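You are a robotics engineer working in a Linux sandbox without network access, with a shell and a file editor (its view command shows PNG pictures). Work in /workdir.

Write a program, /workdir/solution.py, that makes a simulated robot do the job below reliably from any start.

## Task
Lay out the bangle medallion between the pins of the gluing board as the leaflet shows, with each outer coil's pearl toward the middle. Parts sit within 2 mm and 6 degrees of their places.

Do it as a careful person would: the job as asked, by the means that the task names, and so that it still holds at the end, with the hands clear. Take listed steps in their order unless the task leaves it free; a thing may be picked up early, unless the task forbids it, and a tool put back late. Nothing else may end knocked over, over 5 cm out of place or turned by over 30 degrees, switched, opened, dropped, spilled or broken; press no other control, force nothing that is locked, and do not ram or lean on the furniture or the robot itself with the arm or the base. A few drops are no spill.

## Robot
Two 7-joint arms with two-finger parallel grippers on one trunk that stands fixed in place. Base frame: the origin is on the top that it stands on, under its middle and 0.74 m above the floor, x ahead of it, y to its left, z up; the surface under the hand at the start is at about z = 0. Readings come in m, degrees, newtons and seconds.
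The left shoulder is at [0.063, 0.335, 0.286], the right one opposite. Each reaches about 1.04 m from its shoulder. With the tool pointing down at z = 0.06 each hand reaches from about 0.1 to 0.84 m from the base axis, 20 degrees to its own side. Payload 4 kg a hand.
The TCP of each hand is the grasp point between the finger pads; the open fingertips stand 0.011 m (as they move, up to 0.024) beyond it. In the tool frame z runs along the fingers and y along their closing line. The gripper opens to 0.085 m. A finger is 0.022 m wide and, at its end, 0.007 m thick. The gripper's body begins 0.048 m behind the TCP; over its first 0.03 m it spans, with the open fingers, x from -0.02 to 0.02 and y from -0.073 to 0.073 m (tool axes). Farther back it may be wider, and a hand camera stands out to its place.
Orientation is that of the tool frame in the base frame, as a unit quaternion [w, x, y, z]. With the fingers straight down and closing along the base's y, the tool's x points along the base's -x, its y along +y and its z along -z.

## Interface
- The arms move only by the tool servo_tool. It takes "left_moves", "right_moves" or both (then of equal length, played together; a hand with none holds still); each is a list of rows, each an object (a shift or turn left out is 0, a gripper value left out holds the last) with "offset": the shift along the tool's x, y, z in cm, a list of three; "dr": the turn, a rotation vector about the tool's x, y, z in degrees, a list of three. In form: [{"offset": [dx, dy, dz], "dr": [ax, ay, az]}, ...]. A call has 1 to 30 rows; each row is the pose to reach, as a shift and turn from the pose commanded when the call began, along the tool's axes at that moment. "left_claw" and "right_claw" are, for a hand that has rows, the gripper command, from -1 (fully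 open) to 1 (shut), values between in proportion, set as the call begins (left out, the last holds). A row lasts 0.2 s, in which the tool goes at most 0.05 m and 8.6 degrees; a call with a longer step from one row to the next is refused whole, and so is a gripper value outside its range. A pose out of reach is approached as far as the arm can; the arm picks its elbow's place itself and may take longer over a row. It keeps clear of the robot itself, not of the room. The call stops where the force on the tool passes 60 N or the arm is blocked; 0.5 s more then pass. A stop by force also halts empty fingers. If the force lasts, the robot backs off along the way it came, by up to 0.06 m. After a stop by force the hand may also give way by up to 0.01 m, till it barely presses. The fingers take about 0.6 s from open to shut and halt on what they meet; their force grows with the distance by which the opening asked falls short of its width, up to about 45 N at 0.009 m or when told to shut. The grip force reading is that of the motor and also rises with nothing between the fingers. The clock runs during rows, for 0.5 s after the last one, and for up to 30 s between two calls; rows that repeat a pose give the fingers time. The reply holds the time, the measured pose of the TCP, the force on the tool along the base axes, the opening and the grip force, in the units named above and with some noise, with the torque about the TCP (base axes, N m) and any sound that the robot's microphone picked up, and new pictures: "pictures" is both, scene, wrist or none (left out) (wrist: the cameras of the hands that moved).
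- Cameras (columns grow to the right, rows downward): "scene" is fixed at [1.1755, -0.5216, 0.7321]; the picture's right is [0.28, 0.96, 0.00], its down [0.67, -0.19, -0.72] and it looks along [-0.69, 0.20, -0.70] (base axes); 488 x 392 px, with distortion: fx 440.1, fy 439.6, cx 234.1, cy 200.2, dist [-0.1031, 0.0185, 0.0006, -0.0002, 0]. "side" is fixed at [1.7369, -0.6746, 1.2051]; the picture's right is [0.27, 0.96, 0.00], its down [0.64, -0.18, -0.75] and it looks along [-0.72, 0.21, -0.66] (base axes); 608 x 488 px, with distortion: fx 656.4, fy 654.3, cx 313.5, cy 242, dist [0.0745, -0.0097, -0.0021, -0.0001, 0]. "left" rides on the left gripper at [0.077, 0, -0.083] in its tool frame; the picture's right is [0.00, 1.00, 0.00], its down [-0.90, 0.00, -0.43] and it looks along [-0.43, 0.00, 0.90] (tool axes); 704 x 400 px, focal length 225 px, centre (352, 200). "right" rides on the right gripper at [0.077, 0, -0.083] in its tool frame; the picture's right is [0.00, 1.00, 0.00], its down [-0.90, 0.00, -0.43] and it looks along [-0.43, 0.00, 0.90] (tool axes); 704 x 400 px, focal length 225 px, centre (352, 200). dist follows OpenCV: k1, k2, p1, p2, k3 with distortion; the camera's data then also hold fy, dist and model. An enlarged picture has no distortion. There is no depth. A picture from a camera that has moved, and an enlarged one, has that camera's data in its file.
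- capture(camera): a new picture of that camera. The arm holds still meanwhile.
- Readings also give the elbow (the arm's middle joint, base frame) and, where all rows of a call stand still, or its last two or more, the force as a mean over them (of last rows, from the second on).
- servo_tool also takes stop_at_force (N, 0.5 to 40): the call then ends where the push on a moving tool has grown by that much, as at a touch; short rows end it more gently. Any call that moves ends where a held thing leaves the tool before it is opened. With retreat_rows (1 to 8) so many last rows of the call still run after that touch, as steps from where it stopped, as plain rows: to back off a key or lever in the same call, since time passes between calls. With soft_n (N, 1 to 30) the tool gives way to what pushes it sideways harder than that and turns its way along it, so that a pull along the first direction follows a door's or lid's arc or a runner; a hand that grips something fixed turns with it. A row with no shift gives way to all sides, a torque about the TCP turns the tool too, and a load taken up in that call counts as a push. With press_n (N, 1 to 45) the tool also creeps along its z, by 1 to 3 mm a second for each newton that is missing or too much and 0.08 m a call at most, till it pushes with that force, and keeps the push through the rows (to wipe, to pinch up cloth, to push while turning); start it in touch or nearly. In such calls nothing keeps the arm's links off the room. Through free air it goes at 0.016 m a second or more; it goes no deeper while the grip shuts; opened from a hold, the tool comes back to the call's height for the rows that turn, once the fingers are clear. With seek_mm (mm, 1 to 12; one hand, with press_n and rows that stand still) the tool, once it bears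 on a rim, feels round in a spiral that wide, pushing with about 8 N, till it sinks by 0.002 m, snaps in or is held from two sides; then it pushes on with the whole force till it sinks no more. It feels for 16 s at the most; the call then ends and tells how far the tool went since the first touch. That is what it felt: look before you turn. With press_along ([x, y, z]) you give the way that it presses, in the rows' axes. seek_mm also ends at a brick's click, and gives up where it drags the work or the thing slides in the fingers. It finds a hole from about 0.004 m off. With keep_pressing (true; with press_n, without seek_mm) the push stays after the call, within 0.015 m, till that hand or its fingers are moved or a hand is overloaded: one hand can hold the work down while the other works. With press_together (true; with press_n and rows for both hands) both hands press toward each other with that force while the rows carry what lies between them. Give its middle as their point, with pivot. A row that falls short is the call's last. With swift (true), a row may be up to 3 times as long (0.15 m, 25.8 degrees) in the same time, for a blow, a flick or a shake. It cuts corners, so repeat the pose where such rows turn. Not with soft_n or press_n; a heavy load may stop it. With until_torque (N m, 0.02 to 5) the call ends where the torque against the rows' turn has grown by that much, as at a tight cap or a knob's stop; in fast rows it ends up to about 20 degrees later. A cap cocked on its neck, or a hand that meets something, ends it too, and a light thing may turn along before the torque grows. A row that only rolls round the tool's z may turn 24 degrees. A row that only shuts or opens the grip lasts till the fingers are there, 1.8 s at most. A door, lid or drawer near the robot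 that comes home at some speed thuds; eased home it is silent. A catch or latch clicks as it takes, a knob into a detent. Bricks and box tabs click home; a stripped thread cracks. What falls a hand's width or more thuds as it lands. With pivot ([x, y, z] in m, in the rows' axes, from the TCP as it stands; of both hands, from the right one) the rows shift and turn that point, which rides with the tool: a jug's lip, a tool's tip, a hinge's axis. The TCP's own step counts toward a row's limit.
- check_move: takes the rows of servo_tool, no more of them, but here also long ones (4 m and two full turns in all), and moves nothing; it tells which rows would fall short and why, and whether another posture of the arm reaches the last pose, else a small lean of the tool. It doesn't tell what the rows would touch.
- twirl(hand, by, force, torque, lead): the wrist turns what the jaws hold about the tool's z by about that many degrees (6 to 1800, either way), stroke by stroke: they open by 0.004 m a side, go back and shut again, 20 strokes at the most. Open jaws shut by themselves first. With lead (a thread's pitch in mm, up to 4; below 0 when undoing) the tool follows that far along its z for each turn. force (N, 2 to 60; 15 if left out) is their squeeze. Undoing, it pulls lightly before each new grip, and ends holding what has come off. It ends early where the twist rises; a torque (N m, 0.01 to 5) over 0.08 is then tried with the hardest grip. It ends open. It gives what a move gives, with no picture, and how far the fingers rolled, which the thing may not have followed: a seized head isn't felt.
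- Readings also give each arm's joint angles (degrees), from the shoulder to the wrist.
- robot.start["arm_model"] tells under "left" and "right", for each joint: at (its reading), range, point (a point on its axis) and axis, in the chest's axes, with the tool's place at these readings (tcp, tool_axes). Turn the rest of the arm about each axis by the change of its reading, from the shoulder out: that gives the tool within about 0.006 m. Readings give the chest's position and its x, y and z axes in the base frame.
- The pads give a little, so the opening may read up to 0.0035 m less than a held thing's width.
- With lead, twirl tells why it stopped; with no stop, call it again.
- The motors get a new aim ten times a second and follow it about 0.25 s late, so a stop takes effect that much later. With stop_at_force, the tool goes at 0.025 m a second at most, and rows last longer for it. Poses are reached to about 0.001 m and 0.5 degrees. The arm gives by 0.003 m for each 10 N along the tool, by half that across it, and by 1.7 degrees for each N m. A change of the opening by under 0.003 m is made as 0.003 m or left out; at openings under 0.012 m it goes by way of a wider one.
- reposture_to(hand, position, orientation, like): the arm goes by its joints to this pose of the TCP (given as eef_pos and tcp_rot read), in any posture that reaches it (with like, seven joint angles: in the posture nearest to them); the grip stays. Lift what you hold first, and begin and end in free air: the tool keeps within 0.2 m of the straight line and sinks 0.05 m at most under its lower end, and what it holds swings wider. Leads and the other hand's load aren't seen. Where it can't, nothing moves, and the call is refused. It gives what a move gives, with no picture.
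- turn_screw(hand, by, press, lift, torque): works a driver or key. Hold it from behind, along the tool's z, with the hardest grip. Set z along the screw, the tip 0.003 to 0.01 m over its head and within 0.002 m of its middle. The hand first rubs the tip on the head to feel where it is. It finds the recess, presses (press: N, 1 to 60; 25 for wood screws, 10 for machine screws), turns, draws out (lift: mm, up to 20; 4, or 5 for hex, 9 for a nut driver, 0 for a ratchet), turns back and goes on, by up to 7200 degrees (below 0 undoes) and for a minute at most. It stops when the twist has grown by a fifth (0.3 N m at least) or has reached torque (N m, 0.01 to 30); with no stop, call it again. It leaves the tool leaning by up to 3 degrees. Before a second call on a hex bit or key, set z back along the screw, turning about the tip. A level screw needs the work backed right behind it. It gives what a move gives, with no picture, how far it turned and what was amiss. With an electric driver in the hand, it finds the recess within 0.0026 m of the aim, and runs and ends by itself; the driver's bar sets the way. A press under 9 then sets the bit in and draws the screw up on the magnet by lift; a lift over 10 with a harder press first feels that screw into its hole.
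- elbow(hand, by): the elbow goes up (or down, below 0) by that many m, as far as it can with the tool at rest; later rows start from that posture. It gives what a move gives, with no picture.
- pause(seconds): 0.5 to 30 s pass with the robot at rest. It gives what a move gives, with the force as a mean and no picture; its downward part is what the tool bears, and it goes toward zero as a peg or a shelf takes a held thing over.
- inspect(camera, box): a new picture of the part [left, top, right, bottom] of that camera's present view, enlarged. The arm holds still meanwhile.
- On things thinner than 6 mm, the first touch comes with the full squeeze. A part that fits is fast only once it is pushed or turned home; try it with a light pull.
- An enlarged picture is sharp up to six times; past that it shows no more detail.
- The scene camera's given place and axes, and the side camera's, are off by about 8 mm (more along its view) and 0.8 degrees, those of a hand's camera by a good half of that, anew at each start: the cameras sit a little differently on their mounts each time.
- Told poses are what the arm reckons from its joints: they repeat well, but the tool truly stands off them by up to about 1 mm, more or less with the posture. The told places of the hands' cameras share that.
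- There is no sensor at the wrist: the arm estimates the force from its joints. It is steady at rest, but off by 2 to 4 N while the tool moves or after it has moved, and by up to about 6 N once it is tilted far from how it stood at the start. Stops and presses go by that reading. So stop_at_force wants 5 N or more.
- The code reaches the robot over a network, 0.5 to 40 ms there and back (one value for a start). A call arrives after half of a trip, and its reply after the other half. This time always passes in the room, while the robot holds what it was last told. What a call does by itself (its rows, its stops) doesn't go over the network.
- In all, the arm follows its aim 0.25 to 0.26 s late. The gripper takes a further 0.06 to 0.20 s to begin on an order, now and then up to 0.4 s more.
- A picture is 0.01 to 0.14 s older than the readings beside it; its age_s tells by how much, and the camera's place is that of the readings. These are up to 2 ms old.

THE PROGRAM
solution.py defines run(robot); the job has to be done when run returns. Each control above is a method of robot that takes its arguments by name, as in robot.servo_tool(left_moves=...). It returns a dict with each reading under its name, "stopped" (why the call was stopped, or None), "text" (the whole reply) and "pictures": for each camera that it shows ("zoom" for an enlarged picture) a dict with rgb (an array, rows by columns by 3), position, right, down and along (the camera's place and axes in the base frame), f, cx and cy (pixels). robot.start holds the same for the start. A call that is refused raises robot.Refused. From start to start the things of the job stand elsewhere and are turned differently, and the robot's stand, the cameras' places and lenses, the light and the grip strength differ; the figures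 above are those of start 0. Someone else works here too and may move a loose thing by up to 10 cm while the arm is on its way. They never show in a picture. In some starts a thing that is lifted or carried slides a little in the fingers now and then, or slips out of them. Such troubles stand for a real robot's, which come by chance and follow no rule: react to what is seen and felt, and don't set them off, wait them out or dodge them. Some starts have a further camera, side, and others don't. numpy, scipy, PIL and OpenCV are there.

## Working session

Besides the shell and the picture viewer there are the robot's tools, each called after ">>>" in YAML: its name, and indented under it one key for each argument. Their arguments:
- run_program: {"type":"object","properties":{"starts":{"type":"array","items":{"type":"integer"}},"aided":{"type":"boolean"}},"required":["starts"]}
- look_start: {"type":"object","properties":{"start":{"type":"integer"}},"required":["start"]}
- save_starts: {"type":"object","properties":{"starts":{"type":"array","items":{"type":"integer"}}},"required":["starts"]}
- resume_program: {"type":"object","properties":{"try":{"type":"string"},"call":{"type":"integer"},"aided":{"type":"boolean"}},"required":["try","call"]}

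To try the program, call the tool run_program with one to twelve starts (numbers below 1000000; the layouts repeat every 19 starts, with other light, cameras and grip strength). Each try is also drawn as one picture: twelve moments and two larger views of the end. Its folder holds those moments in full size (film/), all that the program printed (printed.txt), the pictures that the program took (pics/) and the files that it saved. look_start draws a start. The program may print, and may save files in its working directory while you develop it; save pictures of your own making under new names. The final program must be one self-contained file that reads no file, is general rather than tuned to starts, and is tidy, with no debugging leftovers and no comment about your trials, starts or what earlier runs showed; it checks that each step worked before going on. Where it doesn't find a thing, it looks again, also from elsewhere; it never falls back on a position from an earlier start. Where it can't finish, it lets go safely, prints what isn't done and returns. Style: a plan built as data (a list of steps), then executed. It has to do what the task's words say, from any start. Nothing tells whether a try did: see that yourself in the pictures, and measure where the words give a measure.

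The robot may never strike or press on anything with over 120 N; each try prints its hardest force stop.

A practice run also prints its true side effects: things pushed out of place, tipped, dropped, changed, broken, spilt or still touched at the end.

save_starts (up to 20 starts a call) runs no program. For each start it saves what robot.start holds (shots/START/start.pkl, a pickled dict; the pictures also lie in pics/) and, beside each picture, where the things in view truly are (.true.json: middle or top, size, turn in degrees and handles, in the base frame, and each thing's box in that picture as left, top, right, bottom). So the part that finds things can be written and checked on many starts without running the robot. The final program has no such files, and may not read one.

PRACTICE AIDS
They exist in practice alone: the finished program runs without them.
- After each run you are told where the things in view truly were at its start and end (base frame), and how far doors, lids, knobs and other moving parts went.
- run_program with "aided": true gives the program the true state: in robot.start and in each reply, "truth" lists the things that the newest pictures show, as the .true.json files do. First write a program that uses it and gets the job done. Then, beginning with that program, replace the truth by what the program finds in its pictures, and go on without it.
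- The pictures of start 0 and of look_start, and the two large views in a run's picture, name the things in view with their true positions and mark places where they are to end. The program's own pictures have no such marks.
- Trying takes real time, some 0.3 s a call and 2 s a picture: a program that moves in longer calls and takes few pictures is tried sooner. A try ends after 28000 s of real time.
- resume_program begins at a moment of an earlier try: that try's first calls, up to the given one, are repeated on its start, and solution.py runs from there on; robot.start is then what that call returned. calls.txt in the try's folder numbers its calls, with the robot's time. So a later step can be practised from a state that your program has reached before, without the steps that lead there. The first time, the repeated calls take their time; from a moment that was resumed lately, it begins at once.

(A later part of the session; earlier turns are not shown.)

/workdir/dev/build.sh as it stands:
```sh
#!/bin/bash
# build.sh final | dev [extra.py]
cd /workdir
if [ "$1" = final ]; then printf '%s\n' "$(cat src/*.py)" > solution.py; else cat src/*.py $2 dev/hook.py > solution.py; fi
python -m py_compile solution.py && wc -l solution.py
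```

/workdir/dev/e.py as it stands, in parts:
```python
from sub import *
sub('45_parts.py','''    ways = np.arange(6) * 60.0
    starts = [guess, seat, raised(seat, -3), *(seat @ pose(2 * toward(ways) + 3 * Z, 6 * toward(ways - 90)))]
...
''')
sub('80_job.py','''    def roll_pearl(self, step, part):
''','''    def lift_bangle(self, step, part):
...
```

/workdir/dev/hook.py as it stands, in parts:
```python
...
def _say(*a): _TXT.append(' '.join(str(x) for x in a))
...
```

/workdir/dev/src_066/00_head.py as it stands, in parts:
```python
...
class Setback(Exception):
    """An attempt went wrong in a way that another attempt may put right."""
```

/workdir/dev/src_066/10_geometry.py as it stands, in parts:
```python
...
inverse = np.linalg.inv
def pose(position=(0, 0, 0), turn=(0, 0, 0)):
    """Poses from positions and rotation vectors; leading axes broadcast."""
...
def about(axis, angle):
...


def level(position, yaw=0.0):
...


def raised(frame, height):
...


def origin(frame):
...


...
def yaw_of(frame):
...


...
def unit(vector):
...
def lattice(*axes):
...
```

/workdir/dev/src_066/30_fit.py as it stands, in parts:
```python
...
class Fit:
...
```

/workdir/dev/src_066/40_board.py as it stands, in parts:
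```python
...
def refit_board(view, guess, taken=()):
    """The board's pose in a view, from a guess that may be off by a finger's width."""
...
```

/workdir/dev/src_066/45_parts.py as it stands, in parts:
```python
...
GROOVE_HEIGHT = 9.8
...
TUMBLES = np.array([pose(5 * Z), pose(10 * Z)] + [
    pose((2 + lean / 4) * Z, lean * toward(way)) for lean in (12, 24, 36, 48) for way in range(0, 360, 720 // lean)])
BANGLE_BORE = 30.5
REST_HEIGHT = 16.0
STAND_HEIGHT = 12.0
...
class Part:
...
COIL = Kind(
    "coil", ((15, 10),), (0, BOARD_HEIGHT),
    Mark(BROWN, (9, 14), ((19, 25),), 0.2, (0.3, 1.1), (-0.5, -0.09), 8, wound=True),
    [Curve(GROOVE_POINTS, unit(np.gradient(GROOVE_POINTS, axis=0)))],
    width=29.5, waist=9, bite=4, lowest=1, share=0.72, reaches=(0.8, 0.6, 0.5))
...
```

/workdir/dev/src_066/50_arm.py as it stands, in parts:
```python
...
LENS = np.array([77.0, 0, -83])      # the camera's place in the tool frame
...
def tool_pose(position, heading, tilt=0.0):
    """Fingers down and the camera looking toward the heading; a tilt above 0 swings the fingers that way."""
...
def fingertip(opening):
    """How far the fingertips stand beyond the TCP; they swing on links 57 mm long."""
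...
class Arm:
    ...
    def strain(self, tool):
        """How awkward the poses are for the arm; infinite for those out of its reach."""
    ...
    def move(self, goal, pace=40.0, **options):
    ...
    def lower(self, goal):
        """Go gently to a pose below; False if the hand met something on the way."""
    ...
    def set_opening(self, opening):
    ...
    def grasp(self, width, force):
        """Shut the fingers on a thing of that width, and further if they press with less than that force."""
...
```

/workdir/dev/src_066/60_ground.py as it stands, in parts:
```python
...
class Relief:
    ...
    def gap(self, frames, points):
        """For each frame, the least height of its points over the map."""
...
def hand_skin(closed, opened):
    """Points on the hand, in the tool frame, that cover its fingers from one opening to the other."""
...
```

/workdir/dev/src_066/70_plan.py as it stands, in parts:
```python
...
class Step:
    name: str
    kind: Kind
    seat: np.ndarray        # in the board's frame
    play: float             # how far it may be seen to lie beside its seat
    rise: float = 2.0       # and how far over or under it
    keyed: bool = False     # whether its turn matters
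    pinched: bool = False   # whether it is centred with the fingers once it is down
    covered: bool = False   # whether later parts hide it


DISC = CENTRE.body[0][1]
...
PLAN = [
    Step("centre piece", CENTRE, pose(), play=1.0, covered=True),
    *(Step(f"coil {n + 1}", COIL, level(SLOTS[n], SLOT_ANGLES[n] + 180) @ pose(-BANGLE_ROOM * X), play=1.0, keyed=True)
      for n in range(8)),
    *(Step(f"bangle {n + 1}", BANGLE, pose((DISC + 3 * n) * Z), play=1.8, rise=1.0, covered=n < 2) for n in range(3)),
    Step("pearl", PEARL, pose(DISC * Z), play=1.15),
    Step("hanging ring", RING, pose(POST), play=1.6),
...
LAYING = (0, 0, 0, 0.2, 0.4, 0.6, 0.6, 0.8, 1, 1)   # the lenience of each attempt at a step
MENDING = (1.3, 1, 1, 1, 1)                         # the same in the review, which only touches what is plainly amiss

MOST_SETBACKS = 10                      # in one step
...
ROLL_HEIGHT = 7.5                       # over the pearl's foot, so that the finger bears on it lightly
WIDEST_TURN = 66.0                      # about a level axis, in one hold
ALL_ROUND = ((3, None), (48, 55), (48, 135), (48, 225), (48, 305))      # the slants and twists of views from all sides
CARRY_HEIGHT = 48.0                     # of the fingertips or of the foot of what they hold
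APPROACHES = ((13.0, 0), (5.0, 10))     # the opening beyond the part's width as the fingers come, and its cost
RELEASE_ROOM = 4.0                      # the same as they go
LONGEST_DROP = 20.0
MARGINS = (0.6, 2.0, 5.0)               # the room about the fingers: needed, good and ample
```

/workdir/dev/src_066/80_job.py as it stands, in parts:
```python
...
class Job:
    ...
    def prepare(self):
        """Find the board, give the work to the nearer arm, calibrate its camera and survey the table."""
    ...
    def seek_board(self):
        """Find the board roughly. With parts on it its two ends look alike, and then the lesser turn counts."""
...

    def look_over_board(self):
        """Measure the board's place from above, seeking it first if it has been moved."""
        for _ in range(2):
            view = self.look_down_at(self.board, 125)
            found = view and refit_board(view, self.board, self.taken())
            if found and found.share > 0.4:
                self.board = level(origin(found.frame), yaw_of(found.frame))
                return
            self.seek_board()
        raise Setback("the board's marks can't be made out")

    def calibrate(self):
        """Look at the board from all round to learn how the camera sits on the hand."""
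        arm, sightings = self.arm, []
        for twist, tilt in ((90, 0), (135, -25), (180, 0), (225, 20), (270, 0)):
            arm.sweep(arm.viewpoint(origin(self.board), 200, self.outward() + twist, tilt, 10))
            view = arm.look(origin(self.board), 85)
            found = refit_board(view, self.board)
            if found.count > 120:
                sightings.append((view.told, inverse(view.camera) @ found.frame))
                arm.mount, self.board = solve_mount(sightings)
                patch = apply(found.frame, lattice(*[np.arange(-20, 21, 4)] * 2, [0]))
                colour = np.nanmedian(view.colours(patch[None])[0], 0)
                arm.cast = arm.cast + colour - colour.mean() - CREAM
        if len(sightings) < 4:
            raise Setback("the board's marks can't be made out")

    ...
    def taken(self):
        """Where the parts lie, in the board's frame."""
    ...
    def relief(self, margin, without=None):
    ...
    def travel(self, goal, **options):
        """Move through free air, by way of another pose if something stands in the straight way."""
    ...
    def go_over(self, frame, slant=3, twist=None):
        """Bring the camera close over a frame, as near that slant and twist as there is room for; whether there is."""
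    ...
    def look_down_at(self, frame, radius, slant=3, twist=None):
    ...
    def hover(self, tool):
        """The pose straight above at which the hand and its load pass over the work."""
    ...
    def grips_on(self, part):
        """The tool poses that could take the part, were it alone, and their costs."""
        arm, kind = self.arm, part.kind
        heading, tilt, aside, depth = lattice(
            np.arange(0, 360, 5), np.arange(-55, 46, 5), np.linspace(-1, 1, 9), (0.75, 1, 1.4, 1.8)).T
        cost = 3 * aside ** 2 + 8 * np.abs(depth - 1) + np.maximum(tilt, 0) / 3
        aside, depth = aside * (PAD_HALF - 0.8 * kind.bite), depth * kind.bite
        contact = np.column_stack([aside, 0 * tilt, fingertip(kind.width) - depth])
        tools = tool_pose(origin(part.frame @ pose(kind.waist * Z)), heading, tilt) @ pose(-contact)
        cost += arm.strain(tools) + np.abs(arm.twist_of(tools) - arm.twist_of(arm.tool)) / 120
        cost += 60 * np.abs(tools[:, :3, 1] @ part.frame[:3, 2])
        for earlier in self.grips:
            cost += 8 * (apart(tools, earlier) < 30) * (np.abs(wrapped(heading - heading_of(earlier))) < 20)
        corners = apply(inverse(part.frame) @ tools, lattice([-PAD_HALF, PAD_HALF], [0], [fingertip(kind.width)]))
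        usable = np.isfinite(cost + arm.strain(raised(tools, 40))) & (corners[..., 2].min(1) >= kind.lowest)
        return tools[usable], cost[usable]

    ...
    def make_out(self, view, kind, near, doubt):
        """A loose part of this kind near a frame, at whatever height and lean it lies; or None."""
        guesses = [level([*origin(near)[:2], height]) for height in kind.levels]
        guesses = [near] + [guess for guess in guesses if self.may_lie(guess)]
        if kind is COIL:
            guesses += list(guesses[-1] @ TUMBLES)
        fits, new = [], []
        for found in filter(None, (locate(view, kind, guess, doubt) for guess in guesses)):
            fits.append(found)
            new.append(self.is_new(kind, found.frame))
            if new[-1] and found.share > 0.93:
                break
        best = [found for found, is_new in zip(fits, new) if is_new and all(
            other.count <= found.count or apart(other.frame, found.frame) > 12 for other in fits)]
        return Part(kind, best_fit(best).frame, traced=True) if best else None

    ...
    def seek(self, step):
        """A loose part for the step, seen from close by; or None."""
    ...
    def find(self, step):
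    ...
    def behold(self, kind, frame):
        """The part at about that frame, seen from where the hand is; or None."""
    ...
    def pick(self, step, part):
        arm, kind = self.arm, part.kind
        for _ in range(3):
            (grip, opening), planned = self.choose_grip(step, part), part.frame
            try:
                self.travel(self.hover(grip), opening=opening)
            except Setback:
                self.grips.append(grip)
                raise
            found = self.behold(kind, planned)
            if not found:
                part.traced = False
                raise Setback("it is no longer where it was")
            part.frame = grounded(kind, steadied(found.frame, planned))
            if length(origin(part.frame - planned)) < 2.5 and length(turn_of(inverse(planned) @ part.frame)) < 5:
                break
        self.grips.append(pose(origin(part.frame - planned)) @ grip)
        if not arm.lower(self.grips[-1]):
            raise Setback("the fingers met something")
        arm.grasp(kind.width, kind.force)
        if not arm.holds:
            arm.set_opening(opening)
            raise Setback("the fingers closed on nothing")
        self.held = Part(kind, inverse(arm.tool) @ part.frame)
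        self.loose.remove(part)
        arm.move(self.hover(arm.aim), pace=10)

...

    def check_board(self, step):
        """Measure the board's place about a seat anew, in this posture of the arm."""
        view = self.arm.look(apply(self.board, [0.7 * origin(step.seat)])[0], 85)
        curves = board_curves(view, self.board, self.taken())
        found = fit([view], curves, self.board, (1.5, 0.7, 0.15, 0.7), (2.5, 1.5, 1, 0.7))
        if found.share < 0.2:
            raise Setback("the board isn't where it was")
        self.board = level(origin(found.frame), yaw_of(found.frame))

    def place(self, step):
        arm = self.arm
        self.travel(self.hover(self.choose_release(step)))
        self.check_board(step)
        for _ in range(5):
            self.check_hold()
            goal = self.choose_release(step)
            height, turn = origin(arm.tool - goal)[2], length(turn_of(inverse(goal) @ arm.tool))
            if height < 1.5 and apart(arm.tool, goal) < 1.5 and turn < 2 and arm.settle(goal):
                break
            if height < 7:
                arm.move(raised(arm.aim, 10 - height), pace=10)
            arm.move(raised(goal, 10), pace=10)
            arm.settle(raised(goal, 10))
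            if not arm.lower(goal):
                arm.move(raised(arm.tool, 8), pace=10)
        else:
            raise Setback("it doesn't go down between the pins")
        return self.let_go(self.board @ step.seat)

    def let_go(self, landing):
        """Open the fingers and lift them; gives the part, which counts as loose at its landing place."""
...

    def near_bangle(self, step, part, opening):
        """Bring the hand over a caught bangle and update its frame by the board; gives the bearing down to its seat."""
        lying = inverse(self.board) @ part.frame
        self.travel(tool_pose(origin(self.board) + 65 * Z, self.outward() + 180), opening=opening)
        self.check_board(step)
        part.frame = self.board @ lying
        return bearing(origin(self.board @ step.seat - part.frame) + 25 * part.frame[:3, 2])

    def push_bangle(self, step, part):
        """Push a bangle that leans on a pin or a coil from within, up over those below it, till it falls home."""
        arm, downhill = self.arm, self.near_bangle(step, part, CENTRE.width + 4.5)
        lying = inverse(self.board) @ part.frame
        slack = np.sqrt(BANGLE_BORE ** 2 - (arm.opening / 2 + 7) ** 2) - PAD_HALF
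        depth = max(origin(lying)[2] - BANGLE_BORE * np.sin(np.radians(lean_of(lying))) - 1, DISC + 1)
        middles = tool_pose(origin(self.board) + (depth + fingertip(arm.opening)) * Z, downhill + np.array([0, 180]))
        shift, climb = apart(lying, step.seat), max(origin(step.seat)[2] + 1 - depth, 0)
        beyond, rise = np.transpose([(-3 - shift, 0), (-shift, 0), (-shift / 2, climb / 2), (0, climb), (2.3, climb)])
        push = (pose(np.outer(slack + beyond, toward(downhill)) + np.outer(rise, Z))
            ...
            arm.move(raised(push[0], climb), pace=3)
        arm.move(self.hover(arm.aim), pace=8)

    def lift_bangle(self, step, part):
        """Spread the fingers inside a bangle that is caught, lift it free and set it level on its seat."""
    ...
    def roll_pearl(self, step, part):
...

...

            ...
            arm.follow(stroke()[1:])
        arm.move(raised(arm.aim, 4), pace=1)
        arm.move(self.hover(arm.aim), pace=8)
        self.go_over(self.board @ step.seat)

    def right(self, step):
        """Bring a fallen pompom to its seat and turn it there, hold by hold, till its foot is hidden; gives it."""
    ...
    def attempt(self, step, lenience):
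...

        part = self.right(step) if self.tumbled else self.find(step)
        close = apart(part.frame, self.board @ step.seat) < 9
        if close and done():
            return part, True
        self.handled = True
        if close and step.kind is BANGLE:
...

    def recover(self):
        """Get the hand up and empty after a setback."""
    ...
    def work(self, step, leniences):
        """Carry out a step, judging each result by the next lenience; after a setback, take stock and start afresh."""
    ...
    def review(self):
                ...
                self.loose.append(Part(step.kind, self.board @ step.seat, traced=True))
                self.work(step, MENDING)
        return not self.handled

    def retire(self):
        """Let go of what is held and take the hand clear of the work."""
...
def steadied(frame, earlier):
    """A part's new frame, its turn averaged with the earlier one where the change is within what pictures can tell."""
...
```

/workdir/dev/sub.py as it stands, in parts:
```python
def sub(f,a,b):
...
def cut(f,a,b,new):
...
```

```bash
cd /workdir/dev; cat > e1.py <<'E'
from sub import *
sub('45_parts.py','''BANGLE_BORE = 30.5
''','''MIRROR = np.diag([1.0, -1, 1, 1])   # a coil on its face looks like its mirror image, and gets a mirrored frame
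BANGLE_BORE = 30.5
''')
sub('70_plan.py','''    covered: bool = False   # whether later parts hide it
''','''    covered: bool = False   # whether later parts hide it
    leeway: float = 1.3     # the lenience with which the review leaves it alone
''')
sub('70_plan.py','''pose(DISC * Z), play=1.15),''','''pose(DISC * Z), play=1.15, leeway=0.5),''')
sub('70_plan.py','''MENDING = (1.3, 1, 1, 1, 1)                         # the same in the review, which only touches what is plainly amiss
''','''MENDING = (0.8, 1, 1, 1)                            # the same in the review, for what is found amiss
''')
sub('70_plan.py','''WIDEST_TURN = 66.0                      # about a level axis, in one hold
''','''WIDEST_TURN = 66.0                      # about a level axis, in one hold
QUARTER_TURN = (-55.0, 35.0)            # the tilts between which the hand turns a coil onto its edge, or off it
FACE_HOLD, EDGE_HOLD = 12.3, 15.3       # how high the pads then take it, as it lies and as it stands
CORNERS = lattice([-96, 96], [-50, 50], [0])        # free spots on the board
''')
cut('80_job.py','''    def look_over_board(self):''','''    def calibrate(self):''','''    def look_over_board(self):
        """Measure the board's place from above, from more sides where the light is poor; seek it if it has moved."""
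        for _ in range(2):
            best = Fit(self.board, 0, 0)
            for twist in (None, 90, 270):
                view = best.share < 0.62 and self.look_down_at(self.board, 125, twist=twist)
                if view:
                    best = max(best, refit_board(view, self.board, self.taken()), key=lambda found: found.share)
            if best.share > 0.4:
                self.board = level(origin(best.frame), yaw_of(best.frame))
                return
            self.seek_board()
        raise Setback("the board's marks can't be made out")

''')
sub('80_job.py','''        cost = 3 * aside ** 2 + 8 * np.abs(depth - 1) + np.maximum(tilt, 0) / 3
''','''        cost = 3 * aside ** 2 + 8 * np.abs(depth - 1)
''')
sub('80_job.py','''        cost += 60 * np.abs(tools[:, :3, 1] @ part.frame[:3, 2])
''','''        averted, askew = (part.frame[:3, 2] @ -tools[:, :3, :2]).T    # its face, from the camera and from the pads
        cost += 60 * np.abs(askew) + np.maximum(np.maximum(tilt / 3, 20 * averted), 0)
''')
sub('80_job.py','''            guesses += list(guesses[-1] @ TUMBLES)
''','''            guesses = [guess @ face for guess in (*guesses, *guesses[-1] @ TUMBLES) for face in (np.eye(4), MIRROR)]
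''')
cut('80_job.py','''        self.grips.append(pose(origin(part.frame - planned)) @ grip)''','''    def check_board(self, step):''','''        self.take(part, pose(origin(part.frame - planned)) @ grip)

    def take(self, part, grip):
        """Lower the open fingers to a grip, shut them on the part and lift it."""
        arm, opening = self.arm, self.arm.opening
        self.grips.append(grip)
        if not arm.lower(grip):
            raise Setback("the fingers met something")
        arm.grasp(part.kind.width, part.kind.force)
        if not arm.holds:
            arm.set_opening(opening)
            raise Setback("the fingers closed on nothing")
        self.held = Part(part.kind, inverse(arm.tool) @ part.frame)
        self.loose.remove(part)
        arm.move(self.hover(arm.aim), pace=10)

    def check_hold(self):
        """See how the part sits in the fingers now. For a ball in their shade or a face turned away, feel has to do."""
        frame = self.arm.tool @ self.held.frame
        found = self.arm.holds and self.behold(self.held.kind, frame)
        averted = unit(LENS - origin(self.held.frame)) @ self.held.frame[:3, 2] < 0.65
        if found:
            self.held.frame = inverse(self.arm.tool) @ steadied(found.frame, frame)
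        elif not (self.arm.holds and (self.held.kind.ball or averted)):
            raise Setback("it isn't to be seen in the fingers")

''')
sub('80_job.py','''    def near_bangle(self, step, part, opening):''','''    def turn_over(self, step, part):
        """Bring a coil that lies on its face to a corner of the board; turn it there onto its edge, then its foot."""
        arm, (back, forth), opening = self.arm, QUARTER_TURN, COIL.width + APPROACHES[0][0]

        def hold(height, tilt):
            return tool_pose(height * Z, 0, tilt) @ pose((COIL.bite - fingertip(COIL.width)) * Z)

        def tip(spot, landing):
            arm.move(spot @ hold(30, forth), pace=3)
            if not arm.lower(spot @ hold(landing, forth)):
                raise Setback("it doesn't go down on the board")

        seats = (pose(CORNERS)[:, None] @ about(Z, np.arange(0, 360, 10))).reshape(-1, 4, 4)
        swings = self.board @ seats[:, None] @ hold(FACE_HOLD, np.linspace(back, forth, 7))
        room = self.relief(MARGINS[-1], part).gap(swings, hand_skin(COIL.width, opening)).min(1)
        cost = np.where(room > 0, arm.strain(swings).max(1), np.inf)
        if np.isinf(cost.min()):
            raise Setback("there is no room to turn it over")
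        corner = replace(step, seat=seats[cost.argmin()] @ MIRROR, keyed=False)
        self.pick(corner, part)
        part = self.place(corner)
        lying = part.frame @ MIRROR
        standing = lying @ pose((FACE_HOLD - GROOVE_HEIGHT / 2) * X)
        self.travel(self.hover(lying @ hold(FACE_HOLD, back)), opening=opening)
        self.take(part, lying @ hold(FACE_HOLD, back))
        tip(lying, EDGE_HOLD)
        # While the hand swings back, its fingers stay on both sides of the coil, so that it can't roll away.
        arm.set_opening(COIL.width + RELEASE_ROOM)
        for tilt in np.linspace(forth, back, 4)[1:]:
            arm.move(standing @ hold(EDGE_HOLD + 1, tilt), pace=1.5)
        arm.grasp(COIL.width, COIL.force)
        arm.move(raised(arm.aim, 15), pace=5)
        tip(standing, FACE_HOLD)
        self.let_go(standing)

    def near_bangle(self, step, part, opening):''')
sub('80_job.py','''        arm.move(raised(arm.aim, 4), pace=1)
        arm.move(self.hover(arm.aim), pace=8)
        self.go_over(self.board @ step.seat)
''','''        arm.move(raised(arm.aim, 4), pace=1)
        arm.move(self.hover(arm.aim), pace=8)
''')
sub('80_job.py','''            arm.move(self.hover(arm.aim), pace=8)
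        self.go_over(self.board @ step.seat)
''','''            arm.move(self.hover(arm.aim), pace=8)
''')
sub('80_job.py','''        else:
            self.check_board(step)
            found = self.behold(step.kind, part.frame)
''','''        else:
            if step.kind.ball:
                self.go_over(self.board @ step.seat)
            self.check_board(step)
            found = self.behold(step.kind, part.frame)
''')
sub('80_job.py','''        part = self.right(step) if self.tumbled else self.find(step)
        close =''','''        part = self.right(step) if self.tumbled else self.find(step)
        if np.linalg.det(part.frame) < 0:
            self.turn_over(step, part)
            return part, False
        close =''')
sub('80_job.py','''self.work(step, MENDING)''','''self.work(step, (step.leeway, *MENDING))''')
E
python e1.py
cat > x16.py <<'E'


def run(robot):
    global MIRROR
    job = Job(robot)
    job.prepare()
    job.seek(PLAN[12])
    job.work(PLAN[0], LAYING)
    keep = MIRROR
    for step in PLAN[1:9]:
        if step in PLAN[1:9:3]:
            try:
                job.grips = []
                part = job.find(step)
                MIRROR = np.eye(4)
                _say('== flipping')
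                job.turn_over(step, part)
            except Setback as s:
                print('flip', s); job.recover()
            MIRROR = keep
        job.work(step, LAYING)
    job.retire()
E
./build.sh dev dev/x16.py; awk 'length>120' ../src/*.py
```

```text
1809 solution.py
```

```bash
cd /workdir/dev; cat > e2.py <<'E'
from sub import *
sub('80_job.py','''        cost += 60 * np.abs(askew) + np.maximum(np.maximum(tilt / 3, 20 * averted), 0)
''','''        cost += 60 * np.abs(askew) + np.maximum(tilt / 3, 0 if kind.ball else 20 * averted).clip(0)
''')
E
python e2.py; sed -i 's/^def _six(T): return .*/def _six(T): return np.r_[origin(T),turn_of(T if np.linalg.det(T)>0 else T@np.diag([1.,-1,1,1])),np.sign(np.linalg.det(T))].round(2)/' hook.py; ./build.sh dev dev/x16.py; awk 'length>120' ../src/*.py
```

```text
1809 solution.py
```

>>> run_program:
  starts: [0,5]
  aided: true

```text
start 0: the program ran to its end; ended at 690 s after 556 calls; force stops 0; side effects: none; picture: runs/067_start0/film.png
truly, at the start (base frame, m): pink centre piece middle [0.549, -0.249, 0.006], turned -138.0 degrees; pearl coil middle [0.688, -0.446, 0.005], turned -61.0 degrees; pearl coil middle [0.734, -0.522, 0.005], turned 164.0 degrees; pearl coil middle [0.627, -0.505, 0.005], turned -112.0 degrees; pearl coil middle [0.675, -0.569, 0.005], turned -42.0 degrees; pearl coil middle [0.57, -0.546, 0.005], turned 76.0 degrees; pearl coil middle [0.6, -0.595, 0.005], turned -76.0 degrees; pearl coil middle [0.532, -0.61, 0.005], turned 139.0 degrees; pearl coil middle [0.667, -0.643, 0.005], turned 58.0 degrees; thin bangle middle [0.416, -0.162, 0.018], turned 138.0 degrees; thin bangle middle [0.35, -0.234, 0.018], turned 138.0 degrees; thin bangle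 middle [0.284, -0.306, 0.018], turned 138.0 degrees; loose pearl middle [0.464, -0.319, 0.017], turned 162.0 degrees; hanging ring middle [0.372, -0.367, 0.004], turned 129.0 degrees; tight pompom middle [0.156, -0.417, 0.017], turned -93.0 degrees; medallion leaflet middle [0.32, -0.633, 0.133], turned 134.0 degrees
truly, at the end (base frame, m): pink centre piece middle [0.496, -0.451, 0.024], turned -153.0 degrees; pearl coil middle [0.545, -0.452, 0.023], turned 1.0 degrees; pearl coil middle [0.462, -0.416, 0.024], turned 135.0 degrees; pearl coil middle [0.531, -0.485, 0.023], turned -43.0 degrees; pearl coil middle [0.496, -0.403, 0.024], turned 93.0 degrees; pearl coil middle [0.462, -0.486, 0.023], turned -137.0 degrees; pearl coil middle [0.531, -0.416, 0.023], turned 44.0 degrees; pearl coil middle [0.496, -0.5, 0.023], turned -90.0 degrees; pearl coil middle [0.447, -0.451, 0.023], turned 180.0 degrees; thin bangle middle [0.416, -0.162, 0.018], turned 138.0 degrees; thin bangle middle [0.35, -0.234, 0.018], turned 138.0 degrees; thin bangle middle [0.284, -0.306, 0.018], turned 138.0 degrees; loose pearl middle [0.464, -0.319, 0.017], turned 162.0 degrees; hanging ring middle [0.372, -0.367, 0.004], turned 129.0 degrees; tight pompom middle [0.156, -0.417, 0.017], turned -93.0 degrees; gluing board middle [0.496, -0.451, 0.016], turned 135.0 degrees
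centre piece: the arm stopped short (stopped in row 9 (right hand): the held thing left the tool; the commanded pose is now the measured one).
coil 1: it doesn't lie on its seat yet.
flip it doesn't go down on the board
coil 7: it doesn't lie on its seat yet.
coil 7: it doesn't lie on its seat yet.
real 354 s, 121 pictures

start 5: the program ran to its end; ended at 783 s after 684 calls; force stops 0; side effects: none; picture: runs/067_start5/film.png
truly, at the start (base frame, m): pink centre piece middle [0.302, 0.409, 0.006], turned -66.0 degrees; pearl coil middle [0.508, 0.624, 0.005], turned 48.0 degrees; pearl coil middle [0.589, 0.661, 0.005], turned -70.0 degrees; pearl coil middle [0.536, 0.574, 0.005], turned -34.0 degrees; pearl coil middle [0.621, 0.613, 0.005], turned 44.0 degrees; pearl coil middle [0.605, 0.52, 0.005], turned 162.0 degrees; pearl coil middle [0.744, 0.447, 0.005], turned -34.0 degrees; pearl coil middle [0.663, 0.323, 0.005], turned -156.0 degrees; pearl coil middle [0.709, 0.505, 0.005], turned 130.0 degrees; thin bangle middle [0.287, 0.283, 0.018], turned -132.0 degrees; thin bangle middle [0.359, 0.217, 0.018], turned -132.0 degrees; thin bangle middle [0.431, 0.151, 0.018], turned -132.0 degrees; loose pearl middle [0.432, 0.317, 0.017], turned -129.0 degrees; hanging ring middle [0.439, 0.595, 0.004], turned -53.0 degrees; tight pompom middle [0.537, 0.211, 0.017], turned -80.0 degrees; bangle rest middle [0.359, 0.217, 0.008], turned -132.0 degrees
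truly, at the end (base frame, m): pink centre piece middle [0.522, 0.426, 0.024], turned -73.0 degrees; pearl coil middle [0.522, 0.475, 0.023], turned 91.0 degrees; pearl coil middle [0.522, 0.377, 0.023], turned -90.0 degrees; pearl coil middle [0.556, 0.46, 0.023], turned 46.0 degrees; pearl coil middle [0.487, 0.46, 0.023], turned 137.0 degrees; pearl coil middle [0.571, 0.425, 0.023], turned 4.0 degrees; pearl coil middle [0.488, 0.391, 0.024], turned -134.0 degrees; pearl coil middle [0.556, 0.391, 0.023], turned -45.0 degrees; pearl coil middle [0.472, 0.426, 0.023], turned -179.0 degrees; thin bangle middle [0.287, 0.283, 0.018], turned -132.0 degrees; thin bangle middle [0.359, 0.217, 0.018], turned -132.0 degrees; thin bangle middle [0.431, 0.151, 0.018], turned -132.0 degrees; loose pearl middle [0.432, 0.317, 0.017], turned -129.0 degrees; hanging ring middle [0.439, 0.595, 0.004], turned -53.0 degrees; tight pompom middle [0.537, 0.211, 0.017], turned -80.0 degrees; gluing board middle [0.522, 0.426, 0.016], turned -135.0 degrees
coil 1: it doesn't lie on its seat yet.
coil 1: it doesn't lie on its seat yet.
coil 2: it doesn't lie on its seat yet.
coil 4: the fingers closed on nothing.
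coil 4: it doesn't lie on its seat yet.
coil 4: it doesn't lie on its seat yet.
coil 7: it doesn't lie on its seat yet.
real 406 s, 143 pictures
```

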